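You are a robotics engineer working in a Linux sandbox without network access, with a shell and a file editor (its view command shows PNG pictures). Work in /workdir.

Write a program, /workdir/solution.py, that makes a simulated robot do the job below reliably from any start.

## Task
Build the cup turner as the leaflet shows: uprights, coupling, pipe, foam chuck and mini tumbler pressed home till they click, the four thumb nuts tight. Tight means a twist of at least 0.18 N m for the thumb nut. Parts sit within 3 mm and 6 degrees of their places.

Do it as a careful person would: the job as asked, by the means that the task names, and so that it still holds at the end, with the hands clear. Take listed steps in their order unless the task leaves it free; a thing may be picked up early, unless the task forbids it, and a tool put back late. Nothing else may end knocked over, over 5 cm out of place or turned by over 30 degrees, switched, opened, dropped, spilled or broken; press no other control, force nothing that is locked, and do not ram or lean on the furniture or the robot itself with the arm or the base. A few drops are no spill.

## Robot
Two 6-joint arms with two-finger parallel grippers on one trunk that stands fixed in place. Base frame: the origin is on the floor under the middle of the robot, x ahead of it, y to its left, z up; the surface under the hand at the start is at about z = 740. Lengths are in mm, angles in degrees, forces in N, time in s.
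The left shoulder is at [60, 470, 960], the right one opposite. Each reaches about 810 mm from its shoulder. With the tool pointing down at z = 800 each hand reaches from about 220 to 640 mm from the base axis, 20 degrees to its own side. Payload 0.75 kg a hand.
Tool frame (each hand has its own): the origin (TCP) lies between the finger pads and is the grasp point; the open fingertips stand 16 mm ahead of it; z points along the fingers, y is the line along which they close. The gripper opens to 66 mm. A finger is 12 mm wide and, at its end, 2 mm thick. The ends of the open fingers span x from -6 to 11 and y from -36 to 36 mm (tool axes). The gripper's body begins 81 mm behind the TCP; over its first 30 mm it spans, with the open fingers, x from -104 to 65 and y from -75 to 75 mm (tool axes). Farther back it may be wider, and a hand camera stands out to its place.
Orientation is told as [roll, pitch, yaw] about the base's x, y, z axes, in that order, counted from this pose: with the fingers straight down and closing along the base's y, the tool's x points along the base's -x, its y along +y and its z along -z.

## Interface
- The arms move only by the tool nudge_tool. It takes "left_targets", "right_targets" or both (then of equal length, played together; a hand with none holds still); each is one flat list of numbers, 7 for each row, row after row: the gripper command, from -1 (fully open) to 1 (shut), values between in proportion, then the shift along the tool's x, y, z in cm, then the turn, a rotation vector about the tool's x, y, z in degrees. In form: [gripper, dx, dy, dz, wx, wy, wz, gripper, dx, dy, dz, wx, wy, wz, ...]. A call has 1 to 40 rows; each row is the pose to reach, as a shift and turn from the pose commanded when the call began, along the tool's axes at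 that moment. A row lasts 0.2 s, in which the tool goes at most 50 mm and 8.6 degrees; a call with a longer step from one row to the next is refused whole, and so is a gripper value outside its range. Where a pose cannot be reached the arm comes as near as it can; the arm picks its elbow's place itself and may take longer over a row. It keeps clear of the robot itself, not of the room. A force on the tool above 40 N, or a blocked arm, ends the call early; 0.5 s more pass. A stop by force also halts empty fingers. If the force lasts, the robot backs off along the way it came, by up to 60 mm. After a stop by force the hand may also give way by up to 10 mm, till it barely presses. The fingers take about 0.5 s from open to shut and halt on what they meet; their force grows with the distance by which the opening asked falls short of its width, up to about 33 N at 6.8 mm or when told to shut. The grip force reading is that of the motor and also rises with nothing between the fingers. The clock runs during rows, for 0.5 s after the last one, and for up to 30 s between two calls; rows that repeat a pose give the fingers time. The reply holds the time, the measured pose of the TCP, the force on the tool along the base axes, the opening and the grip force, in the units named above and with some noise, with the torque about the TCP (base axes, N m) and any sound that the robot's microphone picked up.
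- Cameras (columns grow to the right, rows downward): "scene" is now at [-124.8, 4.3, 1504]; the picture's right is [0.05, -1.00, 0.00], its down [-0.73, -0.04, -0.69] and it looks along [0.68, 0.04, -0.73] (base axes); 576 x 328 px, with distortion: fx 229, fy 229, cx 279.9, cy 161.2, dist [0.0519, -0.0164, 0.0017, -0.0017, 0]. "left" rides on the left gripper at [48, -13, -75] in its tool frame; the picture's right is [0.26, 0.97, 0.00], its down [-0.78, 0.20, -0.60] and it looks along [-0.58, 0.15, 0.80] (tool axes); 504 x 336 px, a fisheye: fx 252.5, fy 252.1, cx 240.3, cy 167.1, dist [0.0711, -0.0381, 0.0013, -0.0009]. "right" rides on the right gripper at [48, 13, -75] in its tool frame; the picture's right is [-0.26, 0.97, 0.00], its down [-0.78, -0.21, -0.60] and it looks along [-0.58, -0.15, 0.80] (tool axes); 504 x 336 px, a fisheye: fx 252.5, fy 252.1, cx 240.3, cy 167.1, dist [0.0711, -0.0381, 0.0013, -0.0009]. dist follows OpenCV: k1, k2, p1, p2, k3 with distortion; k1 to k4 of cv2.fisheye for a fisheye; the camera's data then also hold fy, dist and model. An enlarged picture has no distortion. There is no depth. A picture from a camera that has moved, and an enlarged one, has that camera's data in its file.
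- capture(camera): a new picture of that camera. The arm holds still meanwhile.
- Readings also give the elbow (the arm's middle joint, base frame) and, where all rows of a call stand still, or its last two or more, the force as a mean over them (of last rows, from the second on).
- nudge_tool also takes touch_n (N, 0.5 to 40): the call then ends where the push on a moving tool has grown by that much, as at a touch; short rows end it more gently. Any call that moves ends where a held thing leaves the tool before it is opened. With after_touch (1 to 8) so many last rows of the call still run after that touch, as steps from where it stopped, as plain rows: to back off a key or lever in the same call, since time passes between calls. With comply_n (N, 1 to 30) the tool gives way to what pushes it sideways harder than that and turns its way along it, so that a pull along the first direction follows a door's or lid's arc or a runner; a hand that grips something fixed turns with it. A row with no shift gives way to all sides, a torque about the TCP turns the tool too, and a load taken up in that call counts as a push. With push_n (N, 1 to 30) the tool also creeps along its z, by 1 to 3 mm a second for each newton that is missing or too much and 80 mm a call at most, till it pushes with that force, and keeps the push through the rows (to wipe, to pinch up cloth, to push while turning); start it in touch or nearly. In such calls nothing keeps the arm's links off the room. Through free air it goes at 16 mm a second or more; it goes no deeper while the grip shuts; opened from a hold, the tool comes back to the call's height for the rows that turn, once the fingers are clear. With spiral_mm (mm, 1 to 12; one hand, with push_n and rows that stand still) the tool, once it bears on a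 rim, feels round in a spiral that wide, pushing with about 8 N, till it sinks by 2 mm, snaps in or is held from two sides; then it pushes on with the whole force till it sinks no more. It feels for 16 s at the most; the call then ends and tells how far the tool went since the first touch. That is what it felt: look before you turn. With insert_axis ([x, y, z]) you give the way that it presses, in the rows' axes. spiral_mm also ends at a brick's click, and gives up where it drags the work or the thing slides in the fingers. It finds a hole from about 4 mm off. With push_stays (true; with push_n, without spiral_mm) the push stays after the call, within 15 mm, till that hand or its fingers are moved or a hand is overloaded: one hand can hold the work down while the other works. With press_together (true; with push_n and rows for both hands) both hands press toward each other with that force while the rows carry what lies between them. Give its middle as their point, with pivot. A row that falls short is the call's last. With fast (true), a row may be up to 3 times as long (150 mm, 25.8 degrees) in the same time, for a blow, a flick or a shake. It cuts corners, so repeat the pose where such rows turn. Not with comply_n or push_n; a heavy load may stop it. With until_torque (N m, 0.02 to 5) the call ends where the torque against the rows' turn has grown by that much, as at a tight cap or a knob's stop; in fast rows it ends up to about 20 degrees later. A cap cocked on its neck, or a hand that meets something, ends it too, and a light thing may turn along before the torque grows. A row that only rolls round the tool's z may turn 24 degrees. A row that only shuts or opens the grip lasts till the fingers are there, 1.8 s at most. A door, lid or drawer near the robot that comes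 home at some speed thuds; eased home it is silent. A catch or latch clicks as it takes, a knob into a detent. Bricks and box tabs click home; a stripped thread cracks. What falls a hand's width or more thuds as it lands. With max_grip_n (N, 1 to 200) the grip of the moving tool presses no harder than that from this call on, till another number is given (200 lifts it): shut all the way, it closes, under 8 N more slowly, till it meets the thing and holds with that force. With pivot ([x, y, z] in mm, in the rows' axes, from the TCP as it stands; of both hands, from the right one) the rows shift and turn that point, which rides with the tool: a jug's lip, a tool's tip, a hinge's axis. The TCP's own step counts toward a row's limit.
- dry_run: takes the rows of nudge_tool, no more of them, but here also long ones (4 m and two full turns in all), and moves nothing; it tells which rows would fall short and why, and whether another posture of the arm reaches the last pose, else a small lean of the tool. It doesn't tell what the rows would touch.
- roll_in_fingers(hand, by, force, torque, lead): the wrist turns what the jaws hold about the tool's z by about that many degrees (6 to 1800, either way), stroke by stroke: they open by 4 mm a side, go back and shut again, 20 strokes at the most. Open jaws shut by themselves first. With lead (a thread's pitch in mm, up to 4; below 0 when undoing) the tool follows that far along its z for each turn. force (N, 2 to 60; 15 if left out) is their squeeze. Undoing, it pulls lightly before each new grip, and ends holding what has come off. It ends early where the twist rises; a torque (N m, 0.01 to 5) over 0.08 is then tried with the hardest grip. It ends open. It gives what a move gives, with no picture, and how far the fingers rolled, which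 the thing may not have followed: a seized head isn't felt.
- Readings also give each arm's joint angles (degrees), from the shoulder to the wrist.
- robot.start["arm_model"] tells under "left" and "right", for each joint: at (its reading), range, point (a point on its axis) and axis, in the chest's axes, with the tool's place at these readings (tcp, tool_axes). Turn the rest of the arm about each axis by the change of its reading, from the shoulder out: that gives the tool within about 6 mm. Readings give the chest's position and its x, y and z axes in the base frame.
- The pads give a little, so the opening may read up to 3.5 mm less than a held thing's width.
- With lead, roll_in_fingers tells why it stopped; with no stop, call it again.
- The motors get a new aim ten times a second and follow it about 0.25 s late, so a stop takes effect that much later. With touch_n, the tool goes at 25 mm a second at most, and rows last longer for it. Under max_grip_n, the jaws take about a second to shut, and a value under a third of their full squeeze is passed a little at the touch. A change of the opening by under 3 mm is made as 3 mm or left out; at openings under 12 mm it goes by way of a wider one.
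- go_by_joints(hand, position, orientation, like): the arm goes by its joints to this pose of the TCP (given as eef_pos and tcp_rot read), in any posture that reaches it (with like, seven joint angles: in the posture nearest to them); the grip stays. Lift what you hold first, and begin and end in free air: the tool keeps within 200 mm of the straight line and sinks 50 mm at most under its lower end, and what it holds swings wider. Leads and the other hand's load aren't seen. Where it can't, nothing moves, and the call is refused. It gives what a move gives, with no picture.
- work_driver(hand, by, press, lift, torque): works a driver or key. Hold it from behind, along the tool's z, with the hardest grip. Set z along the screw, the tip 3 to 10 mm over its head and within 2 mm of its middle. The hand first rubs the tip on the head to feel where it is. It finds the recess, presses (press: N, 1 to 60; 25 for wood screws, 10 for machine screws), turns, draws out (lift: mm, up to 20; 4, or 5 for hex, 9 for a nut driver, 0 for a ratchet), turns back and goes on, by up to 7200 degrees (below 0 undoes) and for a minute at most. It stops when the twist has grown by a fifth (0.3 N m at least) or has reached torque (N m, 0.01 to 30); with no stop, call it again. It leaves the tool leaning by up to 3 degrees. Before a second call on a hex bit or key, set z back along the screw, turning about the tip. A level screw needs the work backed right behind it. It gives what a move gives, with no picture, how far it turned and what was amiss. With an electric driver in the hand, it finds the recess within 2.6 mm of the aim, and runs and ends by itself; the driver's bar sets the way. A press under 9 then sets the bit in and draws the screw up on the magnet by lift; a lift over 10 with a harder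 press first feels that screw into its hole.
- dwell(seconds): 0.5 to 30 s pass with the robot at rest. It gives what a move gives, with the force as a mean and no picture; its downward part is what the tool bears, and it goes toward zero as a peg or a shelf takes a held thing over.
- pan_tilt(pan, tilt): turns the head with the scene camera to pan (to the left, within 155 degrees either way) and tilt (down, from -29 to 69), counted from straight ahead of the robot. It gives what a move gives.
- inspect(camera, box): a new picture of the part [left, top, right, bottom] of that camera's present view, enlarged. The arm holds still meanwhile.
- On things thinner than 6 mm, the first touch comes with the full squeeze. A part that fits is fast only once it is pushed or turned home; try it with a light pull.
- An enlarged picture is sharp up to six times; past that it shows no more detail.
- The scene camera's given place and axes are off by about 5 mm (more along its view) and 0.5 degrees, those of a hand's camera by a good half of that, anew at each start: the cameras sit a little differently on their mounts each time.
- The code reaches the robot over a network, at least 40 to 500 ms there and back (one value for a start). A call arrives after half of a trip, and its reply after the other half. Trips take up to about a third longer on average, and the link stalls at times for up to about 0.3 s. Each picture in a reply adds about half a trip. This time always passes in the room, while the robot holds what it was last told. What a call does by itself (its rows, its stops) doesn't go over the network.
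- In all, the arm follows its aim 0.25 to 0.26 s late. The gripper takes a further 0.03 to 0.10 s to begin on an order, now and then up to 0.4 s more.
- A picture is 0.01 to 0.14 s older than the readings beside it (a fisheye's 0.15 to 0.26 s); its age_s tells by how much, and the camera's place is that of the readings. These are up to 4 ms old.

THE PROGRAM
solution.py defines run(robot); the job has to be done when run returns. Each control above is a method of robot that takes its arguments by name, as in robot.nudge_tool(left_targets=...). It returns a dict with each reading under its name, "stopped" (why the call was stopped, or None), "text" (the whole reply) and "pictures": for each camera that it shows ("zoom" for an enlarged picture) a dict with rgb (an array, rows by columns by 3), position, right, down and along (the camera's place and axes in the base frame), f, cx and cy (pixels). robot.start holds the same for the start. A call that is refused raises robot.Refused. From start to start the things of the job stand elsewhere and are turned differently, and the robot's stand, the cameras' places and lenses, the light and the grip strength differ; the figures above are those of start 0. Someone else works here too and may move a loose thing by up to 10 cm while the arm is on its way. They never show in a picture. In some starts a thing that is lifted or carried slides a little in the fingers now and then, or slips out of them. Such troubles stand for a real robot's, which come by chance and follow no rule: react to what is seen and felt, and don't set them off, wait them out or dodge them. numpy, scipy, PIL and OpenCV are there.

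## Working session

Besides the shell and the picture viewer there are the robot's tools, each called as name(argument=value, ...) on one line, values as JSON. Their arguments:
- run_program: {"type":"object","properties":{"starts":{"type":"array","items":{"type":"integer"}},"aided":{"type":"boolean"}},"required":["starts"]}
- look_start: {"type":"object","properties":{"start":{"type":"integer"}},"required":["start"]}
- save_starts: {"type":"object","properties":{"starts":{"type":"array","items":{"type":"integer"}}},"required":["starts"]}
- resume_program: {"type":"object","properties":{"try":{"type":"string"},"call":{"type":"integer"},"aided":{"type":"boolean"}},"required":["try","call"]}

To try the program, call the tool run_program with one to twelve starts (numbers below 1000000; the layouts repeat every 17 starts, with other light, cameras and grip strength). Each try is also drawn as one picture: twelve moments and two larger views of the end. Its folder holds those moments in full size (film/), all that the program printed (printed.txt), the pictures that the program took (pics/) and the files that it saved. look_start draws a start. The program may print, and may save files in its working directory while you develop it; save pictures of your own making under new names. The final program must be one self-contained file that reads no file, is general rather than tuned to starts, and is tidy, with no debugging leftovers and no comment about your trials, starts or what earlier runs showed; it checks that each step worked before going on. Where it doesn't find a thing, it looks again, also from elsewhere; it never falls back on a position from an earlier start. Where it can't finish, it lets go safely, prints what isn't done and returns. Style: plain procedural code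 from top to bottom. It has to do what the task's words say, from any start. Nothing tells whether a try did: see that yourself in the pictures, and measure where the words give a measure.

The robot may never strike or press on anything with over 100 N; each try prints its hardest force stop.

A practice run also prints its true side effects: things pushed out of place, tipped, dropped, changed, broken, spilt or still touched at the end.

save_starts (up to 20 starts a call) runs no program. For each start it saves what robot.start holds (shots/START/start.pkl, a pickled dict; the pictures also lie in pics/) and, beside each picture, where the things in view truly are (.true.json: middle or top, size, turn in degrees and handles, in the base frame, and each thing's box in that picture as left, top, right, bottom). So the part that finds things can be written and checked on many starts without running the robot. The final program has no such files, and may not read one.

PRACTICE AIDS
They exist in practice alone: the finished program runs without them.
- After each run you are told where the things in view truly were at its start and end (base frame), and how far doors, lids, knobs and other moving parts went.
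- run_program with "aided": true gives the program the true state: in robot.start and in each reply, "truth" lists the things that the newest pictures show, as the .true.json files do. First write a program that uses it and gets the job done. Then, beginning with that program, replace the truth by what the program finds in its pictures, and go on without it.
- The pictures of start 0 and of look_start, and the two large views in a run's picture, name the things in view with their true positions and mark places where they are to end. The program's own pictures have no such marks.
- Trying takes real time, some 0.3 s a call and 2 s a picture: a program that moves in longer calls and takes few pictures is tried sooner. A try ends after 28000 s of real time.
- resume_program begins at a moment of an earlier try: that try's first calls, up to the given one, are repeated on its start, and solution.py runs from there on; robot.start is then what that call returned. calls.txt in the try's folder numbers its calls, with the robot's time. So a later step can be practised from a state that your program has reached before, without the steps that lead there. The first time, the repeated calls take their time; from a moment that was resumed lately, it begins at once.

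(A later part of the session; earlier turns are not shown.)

```bash
cd /workdir; cat src/h_survey.py src/i_grips.py
```

```text
# ---------------------------------------------------------------- survey and calibration

def new_thing(kind, place=None):
    world["things"].append(dict(kind=kind, pose=place, doubt=doubt_of(8, 3), sure=True, lost=False, misses=[]))
    return world["things"][-1]


def the(kind):
    return next(thing for thing in world["things"] if thing["kind"] == kind)


def wake(robot):
    """Takes over the robot's data and draws both hands back."""
    pictures = robot.start["pictures"]
    world.update(robot=robot, lenses=pictures, table=740.0, front=200.0, wall=700.0, things=[], clicks=0, pops=0)
    world["table shade"] = {}
    for hand in HANDS:
        arms[hand] = dict(offsets=np.zeros(6), friction=np.array([0.14, 0.24, 0.42, 0.15, 0.2, 0.2]), grip=-1.0, held=None, gripped=56,
                          mount=inverse(read_pose(robot.start, hand)) @ camera_pose(pictures[hand]))
    take_readings(robot.start)
    for hand in HANDS:
        forget_aim(hand)
    for hand in HANDS:
        park(hand)
    take_readings(robot.pan_tilt(pan=0, tilt=50))
    world["scene"] = camera_pose(robot.capture(camera="scene")["pictures"]["scene"])


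def survey_table():
    """Finds the table's colour and edges, the leaflet, the base and the trays."""
    views = table_views()
    shade = shades(views[1]["rgb"]).reshape(-1, 3)
    world["table shade"] = dict(scene=np.median(shade[shade[:, 0] < np.percentile(shade[:, 0], 35)], 0))
    grid = np.stack(np.meshgrid(np.arange(150, 600, 2.0), np.arange(-200, 200, 4.0), [world["table"]], indexing="ij"), -1)[:, :, 0]
    pixels = project(views[1], grid)
    bare = (sample(likeness(views[1], "table"), pixels) * in_picture(views[1], pixels)).mean(1)
    world["front"] = grid[np.argmax(cv2.blur(bare, (1, 9)) > 0.5 * bare.max()), 0, 0]
    find(new_thing("base"), views)
    find(new_thing("leaflet"), [snap("scene", around(np.array([800, 100, world["table"] + 100]), 450))])
    trays = [new_thing(kind) for kind in TRAYS]
    for tray, view in zip(trays, views[::2]):
        find(tray, [view])
        if heading(tray["pose"]) > 0:
            tray["pose"] = tray["pose"] @ turn(Z, 180)
    world["wall"] = middle_of(trays[0])[1] + 340


LANDMARKS = ("base", *TRAYS)
SPREADS = np.r_[([0.8] * 3 + [2.5] * 3 + [2.5] * 3 + [0.3] * 3) * 2, [6] * 3, [0.5] * 3, [20, 20, 5] * 3, 1]


def adopt(x, given):
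    """Takes x as the errors in what was given: joint readings, cameras' places, landmarks' places and the table's height."""
    for k, hand in enumerate(HANDS):
        arms[hand].update(offsets=x[12 * k:12 * k + 6], mount=given[hand] @ from_vector(x[12 * k + 6:12 * k + 12]))
    world.update(scene=given["scene"] @ from_vector(x[24:30]), table=given["table"] + x[-1])
    for kind, step in zip(LANDMARKS, x[30:39].reshape(3, 3)):
        the(kind)["pose"] = shift(*(given[kind][:2, 3] + step[:2]), world["table"]) @ turn(Z, heading(given[kind]) + step[2])


def expected_pose(sighting):
    """Where the calibration puts what was sighted, in the frame of its view."""
    camera = sighting["view"]["name"]
    tool = None if camera == "scene" else arm_poses(camera, sighting["read"] + arms[camera]["offsets"])[0]
    eye = world["scene"] if camera == "scene" else tool @ arms[camera]["mount"]
    return sighting["view"]["camera"] @ inverse(eye) @ (tool if sighting["kind"] == "fingers" else the(sighting["kind"])["pose"])


def measure(sighting, doubt):
    expected = expected_pose(sighting)
    fit = fit_near([sighting["view"]], sighting["model"], expected, doubt)
    floor = doubt_of(0.1, 0.1) if sighting["kind"] == "fingers" else doubt_of(0.4, 0.12 if sighting["kind"] == "base" else 0.3)
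    evidence = np.linalg.inv(fit["doubt"] + floor) * np.clip((fit["score"] - 0.3) / 0.4, 0.001, 1) ** 3
    sighting.update(pose=fit["pose"], score=fit["score"], weight=np.linalg.cholesky(evidence).T)


def adjust(x, given, sightings):
    """The errors that explain the sightings best; sightings that disagree with the rest count less."""
    def misfits(x):
        adopt(x, given)
        return np.array([s["weight"] @ step_between(s["pose"], expected_pose(s), s["model"]["middle"]) for s in sightings])

    miss = misfits(x)
    rates = np.stack([misfits(x + 0.01 * nudge) - miss for nudge in np.diag(SPREADS)], -1).reshape(-1, len(x)) / 0.01
    for tolerance in (300, 100, 30, 15, 8, 5, 4, 4):
        weight = np.repeat(1 / (1 + (norm(miss) / tolerance) ** 2), 6)
        x = x - SPREADS * np.linalg.solve(rates.T @ (rates * weight[:, None]) + np.eye(len(x)), rates.T @ (weight * miss.ravel()) + x / SPREADS)
        miss = misfits(x)
    return x


def calibrate():
    """Looks at the fingers, the base and the trays from postures that differ as much as possible, and solves for the errors."""
    given = dict(scene=world["scene"], table=world["table"], **{hand: arms[hand]["mount"] for hand in HANDS},
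                 **{kind: the(kind)["pose"] for kind in LANDMARKS})
    models = {kind: group([(MODELS[part], T) for part, T in [(kind, np.eye(4)), *TRAYS.get(kind, ())] if part != "thumb nut"]) for kind in LANDMARKS}
    x, sightings = np.zeros(len(SPREADS)), []
    for kind in LANDMARKS:
        view = snap("scene", outline_of(models[kind], the(kind)["pose"], 10))
        sightings.append(dict(view=view, kind=kind, model=models[kind]))
        measure(sightings[-1], doubt_of(8, 2))
    for hand in HANDS:
        postures, bare = [joints(hand)], []
        for kind, away in (("base", 330), ("base", 280), ("base", 330), ("base", 280), (hand + " tray", 380)):
            T, q = viewpoints(hand, middle_of(the(kind)), away, 70)
            novelty = norm((q[:, None] - postures) * [1, 1, 1, 1, 1, 0.3]).min(1) - 0.12 * np.abs(q - joints(hand)).max(1)
            travel(hand, T[np.argmax(novelty - 1e3 * (T[:, 2, 3] < world["table"] + 190))], 60)
            postures.append(joints(hand))
            view = snap(hand, around(apply(tool_pose(hand) @ arms[hand]["mount"], 100 * Z), 80))
            sightings += [dict(view=view, read=arms[hand]["read"], kind="fingers", model=fingers(arms[hand]["opening"])),
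                          dict(view=aimed_at(view, the(kind)), read=arms[hand]["read"], kind=kind, model=models[kind])]
            measure(sightings[-2], doubt_of(4, 0.4))
            measure(sightings[-1], doubt_of(18, 3.5) if len(postures) < 4 else doubt_of(9, 1.5))
            x = adjust(x, given, sightings)
            bare.append(shade_around(view, the(kind)))
        world["table shade"][hand] = np.median(np.vstack(bare), 0)
        park(hand)
    for sighting in sightings:
        if sighting["kind"] != "fingers":
            measure(sighting, doubt_of(4, 1))
    adjust(x, given, sightings)
    for kind in LANDMARKS:
        the(kind)["doubt"] = doubt_of((1, 1, 0.3), (0.1, 0.1, 0.3))


def survey_parts():
    """Checks each part's place on its tray, and looks over the table for those that are not there."""
    for tray, stock in TRAYS.items():
        parts = [new_thing(kind, the(tray)["pose"] @ place) for kind, place in stock]
        view = snap("scene", np.vstack([apply(part["pose"], MODELS[part["kind"]]["corners"]) for part in parts + [the(tray)]]))
        for part in parts:
            model = MODELS[part["kind"]]
            fit = fit_near([aimed_at(view, part)], model, part["pose"], doubt_of((2, 2, 0.5), (0.5, 0.5, 2)))
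            tint = likeness(view, part["kind"])[silhouette(view, model, fit["pose"]) > 0].mean()
            part.update(pose=fit["pose"], doubt=fit["doubt"] + doubt_of((2, 2, 0.3), (0.5, 0.5, 1)), sure=part["kind"] != "thumb nut",
                        lost=fit["score"] + 0.3 * min(tint, 0.5) < (0.23 if part["kind"] == "coupling" else 0.42))
    find_lost()


def check_tray(tray):
    """Looks whether a tray has moved; what lies on it has moved along."""
    model, before = MODELS[tray["kind"]], tray["pose"]
    view = aimed_at(snap("scene", outline_of(model, before, 20)), tray)
    fit = fit_near([view], model, before, doubt_of((6, 6, 0.3), (0.1, 0.1, 2)))
    if fit["score"] < 0.3:
        fit = search(view, tray, middle_of(tray), 110, fit)
    after = min(level(fit["pose"]) @ symmetries(tray["kind"]), key=lambda T: abs(wrapped(heading(T) - heading(before))))
    if fit["score"] > 0.3 and norm(step_between(before, after, np.zeros(3)) * [1, 1, 0, 0, 0, 2]) > 4:
        for thing in standing_things(*mounted()):
            if np.all(np.abs(apply(inverse(before), middle_of(thing))[:2]) < model["high"][:2]):
                thing["pose"] = after @ inverse(before) @ thing["pose"]


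def find_lost():
    """Looks for the things that are lost, the largest first. Those that aren't found stay lost."""
    lost = sorted((thing for thing in world["things"] if thing["lost"]), key=lambda thing: -MODELS[thing["kind"]]["radius"])
    views = table_views() if lost else []
    for thing in lost:
        thing.pop("way out", None)
        with contextlib.suppress(Lost):
            find(thing, views, hand_views(middle_of(thing)))
        for hand in HANDS:
            park(hand)


# ---------------------------------------------------------------- choosing grips

STANDOFF = 45.0
LEEWAY = 0.6 + 0.25 * GRIPPER[:, 3]


def grips_at(point, closing, width, depth, best, spread=180, firm=True, cost=0.0, pad=FINGER_X):
    """Grips that close along an axis at a point, with the fingertips some depth past it. They come from the best
    direction or up to spread degrees beside it; only firm ones will do for fitting the part."""
    grips = []
    for angle, side in itertools.product(range(-min(spread, 165), spread + 1, 15), SIDES):
        ahead = spin(closing, angle) @ best
        R = np.c_[np.cross(side * closing, ahead), side * closing, ahead]
        grips.append(dict(tool=pose(R, point - R @ [pad, 0, FINGER_TIP - depth]), width=width, firm=firm, cost=cost + abs(angle) / 60))
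    return grips


def clamp_grips(half, height, beside):
    return (grips_at((0, 0, height - 5), X, 2 * half, 3, -Z, 60)
            + grips_at((0, beside, height / 2), X, 2 * half, 4, -Z, firm=False)
            + [grip for y in (beside, 42) for grip in grips_at((0, y, height / 2), Z, height, 4, -Y, 135, False)])


def upright_grips(half):
    return (grips_at((0, 0, 57), X, 2 * half, 3, -Z, 45) + grips_at((0, 28, 39), X, 2 * half, 4, -Y, firm=False)
            + grips_at((0, STUD_Y, AXIS_HEIGHT + 16), Y, 6, 5, -Z, 90, False, 1))


def rod_grips(radius, places, depth, spread=45, **options):
    """Grips across a round part. Those from which the hand's camera faces its open end are better."""
    return [dict(grip, cost=grip["cost"] + 0.3 * k + 3 * (grip["tool"][2, 0] < 0))
            for k, z in enumerate(places) for grip in grips_at((0, 0, z), Y, 2 * radius, depth, X, spread, **options)]


GRIPS = {
    "base": [grip for x, s, (beside, deep) in itertools.product((PIPE_X, MOTOR_X), SIDES, ((0, 11), (-4, 7), (4, 7)))
             for grip in grips_at((x + beside, s * 47.7, BASE_TOP - deep), Y, 34.6, 0, -Z, 45, cost=abs(x) / 4.5 + abs(beside) / 2)]
            + grips_at((-150.7, 0, BASE_TOP - 10), X, 18.6, 2, -Z, 45, cost=28),
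    "cord peg": grips_at((0, 0, 60), Y, 8, 8, -Z, 90) + grips_at((0, 0, 50), Y, 8, 2.5, X, 15, False, 1),
    "drip pan": grips_at((0, 0, 11), Y, 56, 2, -Z, 45) + grips_at((0, 0, 8), Y, 56, 2, Z, 45, False)
                + grips_at((42, 0, 9), Y, 56, 2, -X, 90, False),
    "motor upright": upright_grips(16),
    "pipe upright": upright_grips(10),
    "motor": grips_at((-14, 0, 11), Z, 22, 5, X, 45) + rod_grips(25, [11], 6, 180, firm=False),
    "motor clamp": clamp_grips(16, 36, 34),
    "pipe clamp": clamp_grips(10, 22, 24),
    "washer": grips_at((0, 0, 1.5), Y, 16.4, 3.5, -Z, 15) + grips_at((0, 0, 1.5), Y, 16.4, 0.3, -Z, 0, cost=2),
    "thumb nut": grips_at((0, 0, 12), Y, 27, 5, -Z, 0, pad=0) + grips_at((0, 0, 12), Y, 27, 3, -Z, firm=False)
                 + grips_at((0, 0, 12), X, 31, 3, -Z, firm=False, cost=1) + grips_at((0, 0, 2), X, 16, 2.2, Z, 60, False, 1),
    "coupling": rod_grips(9, [12], 5) + rod_grips(7.5, [28], 3.5) + rod_grips(9, [12], 3, 180, firm=False),
    "pipe": rod_grips(13.3, [10], 6) + rod_grips(10.7, [122, 140, 100, 45, 174], 6, firm=False),
    "foam chuck": rod_grips(22, [22], 7) + rod_grips(22, [20], 5, 180, firm=False),
    "tumbler": rod_grips(27, [56, 41], 7) + rod_grips(27, [63, 19], 5, 180, firm=False),
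}


# Where along a part two hands can meet to hand it over.
DIVIDES = {"cord peg": (35, 25), "pipe": (92, 66), "thumb nut": (5.6,)}


def symmetries(kind):
    count = SYMMETRY.get(kind, 1)
    turns = turn(Z, np.arange(count) * 360 / count)
    return np.r_[turns, turns @ turn(X, 180, MODELS[kind]["middle"])] if kind in ("cord peg", "washer") else turns


def open_width(grip):
    return min(grip["width"] + 14, 66)


def fits_part(kind, grip):
    """Whether the open gripper can come to a grip without meeting the part itself."""
    centres = apply(grip["tool"] @ shift(np.outer([0, 10, 20, 35], -Z)), gripper_points(open_width(grip)))
    return (distance(MODELS[kind], centres) - GRIPPER[:, 3] > 0.5 * LEEWAY).all()


GRIPS = {kind: [grip for grip in grips if fits_part(kind, grip)] for kind, grips in GRIPS.items()}


def tool_costs(hand, tools, openings, way_out, things, divide=None):
    """How awkward it is for a hand to come to each tool pose and leave by a way, or the reverse; infinite where it can't.
    Where two hands meet, each keeps to its side of y = divide."""
    costs = np.zeros(len(tools)) if divide is not None else (angle_between(tools[:, :3, 2], -Z) / 40) ** 2
    room, leeway = np.full(len(tools), 20.0), np.full(len(tools), 4.0)
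    checks = [(0, 0), (STANDOFF, 0), (0, 1), (10, 0), (25, 0), (0, 0.01), (0, 0.25), (0, 0.6)]
    k = np.arange(len(tools))
    for back, out in checks:
        if len(k):
            room[k] = np.minimum(room[k], joint_room(joints_for(hand, shift(out * way_out) @ tools[k] @ shift(0, 0, -back))))
            k = k[room[k] > 0]
    for back, out in checks:
        points = GRIPPER[:, :3] + GRIPPER[:, 4:] * Y * (openings[k, None, None] - 10 * bool(out))
        centres = apply(shift(out * way_out) @ tools[k] @ shift(0, 0, -back), points)
        gap = gaps(centres, GRIPPER[:, 3], things, 20)
        if divide is not None:
            gap = np.minimum(gap, np.sign(SHOULDERS[hand][1]) * (centres[..., 1] - divide) - GRIPPER[:, 3])
        leeway[k] = np.minimum(leeway[k], (gap / LEEWAY).min(1, initial=4))
        k = k[leeway[k] > 0.9]
    costs[k] += 4 / leeway[k] - 1 + 12 / (room[k] + 3)
    return np.where(np.isin(np.arange(len(tools)), k), costs, np.inf)


def grip_costs(hand, thing, grips, place):
    """For each grip, the least cost of it with the thing at a place, and the tool's pose for that."""
    tools = place["pose"] @ symmetries(thing["kind"]) @ np.array([grip["tool"] for grip in grips])[:, None]
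    openings = np.repeat([open_width(grip) for grip in grips], tools.shape[1])
    flat = tools.reshape(-1, 4, 4)
    costs = tool_costs(hand, flat, openings, place["way out"], standing_things(thing), place.get("divide"))
    costs = (costs + np.abs(joints_for(hand, flat) - joints(hand)).max(1) / 300).reshape(tools.shape[:2])
    return costs.min(1) + [grip["cost"] / 2 for grip in grips], tools[np.arange(len(grips)), costs.argmin(1)]


def free_spots(thing):
    """Level places on the table or the base with room for a thing: for both hands, for each, and some more of each sort."""
    base, size = the("base"), np.sort(MODELS[thing["kind"]]["high"] - MODELS[thing["kind"]]["low"])[-1] / 2
    grid = np.array(list(itertools.product(np.arange(world["front"] + size + 20, 700, 12), np.arange(-500, 600, 12), [world["table"]])))
    if size < 20:
        grid = np.r_[grid, apply(base["pose"], list(itertools.product(range(-100, 150, 8), (-53, 53), [BASE_TOP])))]
    things = standing_things(thing)
    ring = np.c_[arc((0, 0), size + 2, 0, 330, 12), np.full(12, 7.5)]
    grid = grid[gaps(grid[:, None] + np.r_[ring, ring * [0.5, 0.5, 1]], 0, things, 10).min(1) > 3]
    heights = np.array([30, 60, 100, 140.0])
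    room = gaps(grid[:, None] + heights[:, None] * Z, 0.5 * heights + 5, things, 20).min(1)
    reaches = np.array([norm((grid - SHOULDERS[hand])[:, :2]) for hand in HANDS]).T
    spots = []
    for limits in ((550, 570), (430, 2000), (2000, 430), (540, 660), (680, 540)) * 3 * bool(len(grid)):
        crowding = np.sum([norm(grid - spot) < 30 for spot in spots], 0)
        spots.append(grid[np.argmin(np.maximum(reaches - limits, 0).max(1) - np.minimum(0.5 * room, 4 * room) + 1e3 * crowding + 0.02 * reaches.sum(1))])
    return spots


def stopovers(thing):
    """Places where a thing can change grips, in lots of rising effort: in the air between the hands, or set down."""
    kind, model = thing["kind"], MODELS[thing["kind"]]
    if kind in DIVIDES and (kind != "thumb nut" or thing["pose"][2, 2] < 0.9):
        yield [{"pose": shift(world["front"] + inward, 0, world["table"] + 200) @ turn(X, a) @ shift(0, 0, -z), "way out": 10 * Z,
                "divide": 0, "cost": 3 - inward / 30} for inward in (90, 40, -10) for a in (90, -90) for z in DIVIDES[kind]]
    spots = free_spots(thing)
    for rests, some in ((RESTS[kind][:1], spots[:5]), (RESTS[kind][1:], spots[:3]), (RESTS[kind][:1], spots[5:])):
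        lot = []
        for spot, R in itertools.product(some, rest_orientations(kind, 30, rests)):
            low = apply(R, model["hull"] - model["middle"])[:, 2].min()
            lot.append(dict(pose=shift(spot - low * Z) @ R @ shift(-model["middle"]), cost=1, **{"way out": 25 * Z}))
        yield lot


def lying_place(thing):
    return thing.get("stopover") or {"pose": thing["pose"], "way out": thing.get("way out", 25 * Z)}


def easiest_grip(thing):
    """The hand, the grip and the tool's pose with which a thing is best taken where it lies, or None."""
    grips = GRIPS[thing["kind"]]
    costs, tools = zip(*[grip_costs(hand, thing, grips, lying_place(thing)) for hand in HANDS])
    h, g = np.unravel_index(np.argmin(costs), np.shape(costs))
    return (HANDS[h], grips[g], tools[h][g]) if np.isfinite(costs[h][g]) else None


def plan(thing, seat):
    """The next leg of the best way to bring a thing to its seat: a hand, its grip, and the place and tool pose
    at which that hand takes the thing or, if it holds it already, to which it brings it."""
    holder = next((hand for hand in HANDS if arms[hand]["held"] is thing), None)
    grips = GRIPS[thing["kind"]] + ([dict(thing["grip"], tool=inverse(thing["in hand"]))] if holder else [])
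    unfit = np.where([grip["firm"] for grip in grips], 0, np.inf)
    here, places, costs, tools = lying_place(thing), [], [], []
    for lot in itertools.chain([[here, seat]], stopovers(thing)):
        for place in lot:
            options = [grip_costs(hand, thing, grips, place) for hand in HANDS]
            places.append(place), costs.append([option[0] for option in options]), tools.append([option[1] for option in options])
        reach = np.array(costs)
        bring = np.full(reach.shape, np.inf)
        bring[1] = reach[1] + unfit
        for _ in range(4):
            take = (reach + bring.min(0))[..., :len(GRIPS[thing["kind"]])]
            for k, place in enumerate(places[2:], 2):
                onward = take[k].min(1)
                bring[k] = reach[k] + 6 + place["cost"] + (onward[::-1, None] if "divide" in place else onward.min())
        if holder and "divide" not in here:
            h = HANDS.index(holder)
            k = bring[:, h, -1].argmin()
            if np.isfinite(bring[k, h, -1]):
                return holder, grips[-1], places[k], tools[k][h][-1]
        else:
            take[0, [hand == holder for hand in HANDS]] = np.inf
            h, g = np.unravel_index(take[0].argmin(), take[0].shape)
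            if np.isfinite(take[0, h, g]):
                return HANDS[h], grips[g], here, tools[0][h][g]
    raise OutOfReach(f"no grip on the {thing['kind']} leads to its place")
```

```bash
cd /workdir; cat src/j_handle.py src/k_base.py
```

```text
# ---------------------------------------------------------------- handling things

SOFT_GRIPS = {"foam chuck": 36.0}       # the opening to ask for, where the full squeeze would flatten a thing


def level(T):
    return shift(*T[:2, 3], world["table"]) @ turn(Z, heading(T))


def missed(thing, how="is not where it was"):
    thing["misses"].append(middle_of(thing))
    return Lost(f"the {thing['kind']} {how}", thing)


def fit_base(view, doubt=2.0):
    """The pose of the base, with all that is on it, as a view shows it. Where it was found again, a poorer fit will do."""
    base, fits = the("base"), []
    for spread in (doubt, 4 * doubt):
        fits.append(fit_near([aimed_at(view, base, *mounted())], model_of(base), level(base["pose"]),
                             doubt_of((spread, spread, 1.5), (0.4, 0.4, spread / 2.5))))
        if fits[-1]["score"] > 0.42:
            break
    best = fits[-1] if merit(fits[-1]) > merit(fits[0]) + 0.06 else fits[0]
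    if best["score"] < (0.25 if misses_near(base, middle_of(base)) or best["surprise"] < 4 and best is fits[0] else 0.4):
        raise missed(base)
    return best["pose"]


def look_at(hand, thing):
    """Tells from the hand's camera how a loose thing lies."""
    model, middle = MODELS[thing["kind"]], middle_of(thing)
    if thing["kind"] == "base":
        put(thing, fit_base(snap(hand, around(apply(tool_pose(hand), (STANDOFF + 25) * Z), 100)), 3))
        return
    view = snap(hand, outline_of(model, thing["pose"], 12))
    fit = fit_near([aimed_at(view, thing)], model, thing["pose"], thing["doubt"] + doubt_of((2.5, 2.5, 1.0), 1))
    if "stopover" not in thing and (fit["score"] < 0.45 or not thing["sure"]):
        fit = search(view, thing, middle, 15, dict(fit, surprise=fit["surprise"] - 12 * thing["sure"]))
    if fit["score"] < (0.24 if misses_near(thing, middle) or "stopover" in thing else 0.33):
        raise missed(thing)
    thing.update(pose=fit["pose"], doubt=fit["doubt"], sure=True)


def fit_held(hand, views):
    """Tells how the held thing sits in the fingers. It is taken to have slid only if that explains the views much better."""
    thing, tool = arms[hand]["held"], tool_pose(hand)
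    pinch = np.cross(middle_of(thing) - apply(tool, [FINGER_X, 0, FINGER_TIP - 4]), tool[:3, 1])
    swing = np.r_[-np.radians(pinch), tool[:3, 1]]
    best = dict(score=0.2)
    for slip, gain, enough in ((1, 0, 1), (4, 0.1, 0.6), (9, 0.15, 0.4)):
        if best["score"] < enough:
            doubt = doubt_of((1.2 * slip, 0.3, 1.2 * slip), (0.8, 0.3, 0.8), tool) + np.outer(swing, swing) * (2 * slip) ** 2
            fit = fit_near([aimed_at(view, thing) for view in views], MODELS[thing["kind"]], thing["pose"], doubt)
            best = fit if fit["score"] > best["score"] + gain else best
    if "pose" in best:
        thing.update({"pose": best["pose"], "in hand": inverse(tool) @ best["pose"]})


def holds(hand, kind, grip):
    """Whether the shut fingers stand as far apart as the grip should keep them."""
    return grip["width"] / 2 < arms[hand]["opening"] < grip["width"] + 4 and arms[hand]["squeeze"] > 1.2


def check_hold(hand):
    thing = arms[hand]["held"]
    if not holds(hand, thing["kind"], thing["grip"]):
        arms[hand]["held"] = None
        thing.pop("stopover", None)
        raise Lost(f"the {thing['kind']} slipped out", thing)


def let_go(hand):
    """Opens the fingers a little and draws them back."""
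    width, arms[hand]["held"] = arms[hand]["gripped"], None
    set_opening(hand, min(width + 10, 66))
    glide(hand, tool_pose(hand) @ shift(0, 0, -STANDOFF), 80)


def take(hand, thing, grip, tool, way_out):
    """Looks at a thing from just before a grip and takes it. Where it lies other than thought, it is only looked at."""
    G = inverse(thing["pose"]) @ tool
    arms[hand]["grip"] = 1 - open_width(grip) / 33
    travel(hand, tool @ shift(0, 0, -STANDOFF))
    look_at(hand, thing)
    tools = thing["pose"] @ symmetries(thing["kind"]) @ G
    steps = np.array([step_between(tool, T, np.zeros(3)) for T in tools])
    best = np.argmin(norm(steps))
    if norm(steps[best, :3]) > 12 or norm(steps[best, 3:]) > 14:
        return
    tool = tools[best]
    try:
        settle(hand, tool @ shift(0, 0, -18), TIP, tool[:3, 2], 1.5, 3)
        glide(hand, tool, 50)
        settle(hand, tool, TIP, tool[:3, 2], 1.0, 1.0)
    except Setback as setback:
        raise missed(thing, f"was not reached, as {setback}") from setback
    miss = to_vector(inverse(tool_pose(hand)) @ tool)
    set_opening(hand, SOFT_GRIPS.get(thing["kind"], 0))
    if not holds(hand, thing["kind"], grip):
        set_opening(hand, open_width(grip))
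        glide(hand, tool @ shift(0, 0, -STANDOFF))
        raise missed(thing, "was missed by the fingers")
    thing.update({"grip": grip, "in hand": from_vector(miss * [1, 0, 1, 0, 1, 0]) @ inverse(tool) @ thing["pose"]})
    arms[hand].update(held=thing, gripped=grip["width"])
    thing.pop("seat", None)
    if thing.pop("stopover", None):
        let_go(other(hand))
    elif way_out.any():
        glide(hand, shift(way_out) @ tool_pose(hand), 50)
        check_hold(hand)
    thing.pop("way out", None)


def set_down(hand, place, tool):
    """Brings the held thing to a stopover: holds it out for the other hand, or stands it on the ground."""
    thing = arms[hand]["held"]
    goal = tool @ thing["in hand"]
    travel(hand, shift(place["way out"]) @ tool)
    check_hold(hand)
    fit_held(hand, [snap(hand, outline_of(MODELS[thing["kind"]], thing["pose"], 6))])
    if "divide" in place:
        thing.update(stopover=dict(place, pose=thing["pose"]), doubt=doubt_of(2, 1))
        return
    tool = goal @ inverse(thing["in hand"])
    settle(hand, shift(4 * Z) @ tool, apply(thing["in hand"], MODELS[thing["kind"]]["middle"]), Z, 1.5, 1.2)
    glide(hand, shift(-Z) @ tool, 20, False)
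    let_go(hand)
    thing.update(doubt=doubt_of((1.5, 1.5, 0.5), 3))


def put_away(hand):
    """Sets down what a hand holds, wherever there is room for it."""
    thing = arms[hand]["held"]
    for place in itertools.chain.from_iterable(stopovers(thing)) if thing else ():
        (cost,), (tool,) = grip_costs(hand, thing, [dict(thing["grip"], tool=inverse(thing["in hand"]))], place)
        if np.isfinite(cost) and "divide" not in place:
            thing.pop("stopover", None)
            set_down(hand, place, tool)
            return


def in_the_way(thing):
    """The loose part that keeps the hands from a thing, if there is one."""
    if any(arm["held"] for arm in arms.values()) or easiest_grip(thing):
        return None
    for part in standing_things(thing, the("base"), *mounted()):
        if part["kind"] in GRIPS and easiest_grip(part):
            place, part["pose"] = part["pose"], None
            freed, part["pose"] = easiest_grip(thing), place
            if freed:
                return part
    return None


def set_aside(part):
    hand, grip, tool = easiest_grip(part)
    make_room(hand)
    take(hand, part, grip, tool, 25 * Z)
    put_away(hand)


def bring(thing, seat):
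    """Gets a thing into a hand with a grip that fits its seat; gives the hand and its pose at the seat."""
    for _ in range(14):
        if part := in_the_way(thing):
            set_aside(part)
            continue
        hand, grip, place, tool = plan(thing, seat)
        if "stopover" not in thing:
            make_room(hand)
        if place is seat:
            return hand, tool
        if arms[hand]["held"] is thing:
            set_down(hand, place, tool)
        else:
            take(hand, thing, grip, tool, place["way out"])
    raise Setback(f"the {thing['kind']} could not be brought to its place")


def make_room(hand):
    if not arms[other(hand)]["held"]:
        park(other(hand))


# ---------------------------------------------------------------- moving the base to where both hands reach it

# Distances from a shoulder that are easy and just possible for fitting a part, and the cost of handing it over.
REACHES = {"thumb nut": (535, 570, 1), "washer": (550, 615, 20), "cord peg": (570, 720, 3), "pipe": (570, 700, 3)}
SLIDING_COST = 5.0
BASE_RIM = np.array([(x, y, 5.0) for x in np.linspace(-160, 160, 23) for y in np.linspace(-65, 65, 9) if abs(x) == 160 or abs(y) == 65])


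def on_table(x, y, angle):
    x, y, angle = np.broadcast_arrays(x, y, angle)
    return pose(spin(Z, angle), np.stack([x, y, np.full(x.shape, world["table"])], -1))


def crowding(places):
    """How much the base would be in the way of other things at each of some places; parts matter less than the rest."""
    things = standing_things(the("base"), *mounted())
    fixed = [thing for thing in things if thing["kind"] in ("leaflet", *TRAYS)]
    rim = apply(places, BASE_RIM)
    return (sum(weight * (12 - gaps(rim, 0, some, 12, False).min(-1)) for weight, some in ((4, fixed), (1, things)))
            + np.maximum(TRUNK_FRONT + 20 - rim[..., 0].min(-1), 0))


def reach_cost(seat, places):
    """How awkward a seat is to reach with the base at each of some places, for the hand beside the part's tray or the other one."""
    kind = seat["kind"]
    easy, farthest, handover = REACHES.get(kind, (560, 680, 20))
    costs = []
    for hand in HANDS:
        away = norm((apply(places @ seat["place"], MODELS[kind]["middle"] * (kind != "pipe" or hand == "right")) - SHOULDERS[hand])[:, :2])
        costs.append(7 * (np.maximum(away - easy, 0) / (farthest - easy)) ** 2 + 20 * (away > farthest)
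                     + handover * all(kind != stocked for stocked, _ in TRAYS[hand + " tray"]))
    shunned = [20 * (norm(places[:, :2, 3] - spot) < 20) for spot in seat["shunned"]]
    return np.min(costs, 0) + np.sum(shunned, 0)


def station(seats):
    """Where the base is best for the first of the seats still to fill, given that sliding it is an effort too.
    It stands across the robot, with its motor end on the left."""
    x, y = np.array(list(itertools.product(world["front"] + np.arange(62, 140, 8), np.arange(-200, 300, 6)))).T
    places = np.r_[[the("base")["pose"]], on_table(x, y, -90)]
    crowded = crowding(places)
    drawbacks = 0.1 * crowded + 20 * (crowded > 35)
    drawbacks[0] = min(drawbacks[0], 0.3) + 50 * (abs(wrapped(heading(places[0]) + 90)) > 8 or places[0, 0, 3] < world["front"] + 50)
    total = np.zeros(len(places))
    for seat in reversed(seats):
        total = reach_cost(seat, places) + drawbacks + 0.002 * places[:, 0, 3] + np.minimum(total, total.min() + SLIDING_COST)
    return places[np.argmin(total + SLIDING_COST * (np.arange(len(places)) > 0))]


def base_route(goal):
    """Places that lead the base to its goal: it slides, turns where there is room, and slides again."""
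    start = the("base")["pose"]
    angle = wrapped(heading(goal) - heading(start))
    ends = np.array([[*start[:2, 3], heading(start)], [*goal[:2, 3], heading(start)]])
    routes = []
    for by in (angle, angle - 360 * np.sign(angle)):
        last = ends[1] + [0, 0, by]
        routes.append([ends[0], last])
        for x, y in itertools.product(goal[0, 3] + np.arange(0, 151, 50), goal[1, 3] + np.arange(-90, 91, 30)):
            routes.append([ends[0], [x, y, ends[0, 2]], [x, y, last[2]], last])
    paths = [np.vstack([np.linspace(a, b, int(norm(np.subtract(b, a) * [1, 1, 2]) / 12) + 2) for a, b in itertools.pairwise(route)]) for route in routes]
    stretch = [np.maximum(np.min([norm(path[:, :2] - shoulder[:2]) for shoulder in SHOULDERS.values()], 0) - 510, 0) for path in paths]
    costs = [len(path) + crowding(on_table(*path.T)).sum() + beyond[1:] @ np.abs(np.diff(path[:, 2])) / 400 for path, beyond in zip(paths, stretch)]
    return on_table(*paths[np.argmin(costs)].T)


def base_grips():
    """Grips on the walls of the base's mortises, on the uprights that stand in it and on the clamps that are screwed to them."""
    nuts = sum(part["kind"] == "thumb nut" for part in mounted())
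    fast = ["motor upright", "pipe upright"] + ["motor clamp", "pipe clamp"][:nuts // 2]
    return GRIPS["base"] + [dict(grip, tool=part["on base"] @ grip["tool"]) for part in mounted() if part["kind"] in fast
                            for grip in GRIPS[part["kind"]] if grip["firm"]]


def reachable_count(hand, tools):
    """How many of the tool poses, from the first on, an arm can pass through in one go."""
    q = joints_for(hand, tools)
    fine = (joint_room(q) > 2) & np.r_[True, np.abs(np.diff(q, axis=0)).max(1) < 25]
    fine &= arm_gaps(hand, q, 40, standing_things(the("base"), *mounted()), None, 6).min(1) > 3
    return np.argmin(np.r_[fine, False])


def move_base(seats):
    """Brings the base to its station, grip by grip. While it is light it is carried, later it is slid."""
    base = the("base")
    lift = shift(0, 0, 15 if len(mounted()) < 4 else 2)
    if base["lost"]:
        raise Setback("the base was not found")
    for _ in range(10):
        put(base, level(base["pose"]))
        goal = station(seats)
        if norm(step_between(base["pose"], goal, np.zeros(3))) < 1:
            return
        for hand in HANDS:
            put_away(hand)
        route, grips, options = base_route(goal), base_grips(), []
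        tools = np.array([grip["tool"] for grip in grips])
        for hand in HANDS:
            costs = tool_costs(hand, base["pose"] @ tools, np.array([open_width(grip) for grip in grips]), np.zeros(3), standing_things(base))
            options += [(cost + grip["cost"] - 30 * reachable_count(hand, lift @ route @ grip["tool"]) / len(route), hand, grip)
                        for cost, grip in zip(costs, grips) if np.isfinite(cost)]
        if not options:
            raise Setback("no hand reaches the base")
        _, hand, grip = min(options, key=lambda option: option[0])
        make_room(hand)
        take(hand, base, grip, base["pose"] @ grip["tool"], np.zeros(3))
        if arms[hand]["held"]:
            tools = route @ inverse(base["in hand"])
            tools = tools[:max(reachable_count(hand, lift @ tools), 1)]
            glide(hand, lift @ tool_pose(hand), 40, False)
            follow(hand, np.vstack([joints(hand), joints_for(hand, lift @ tools[1:])]), 100, False)
            glide(hand, tools[-1], 30, False)
            let_go(hand)
            look_at(hand, base)
    raise Setback("the base could not be brought within reach")
```

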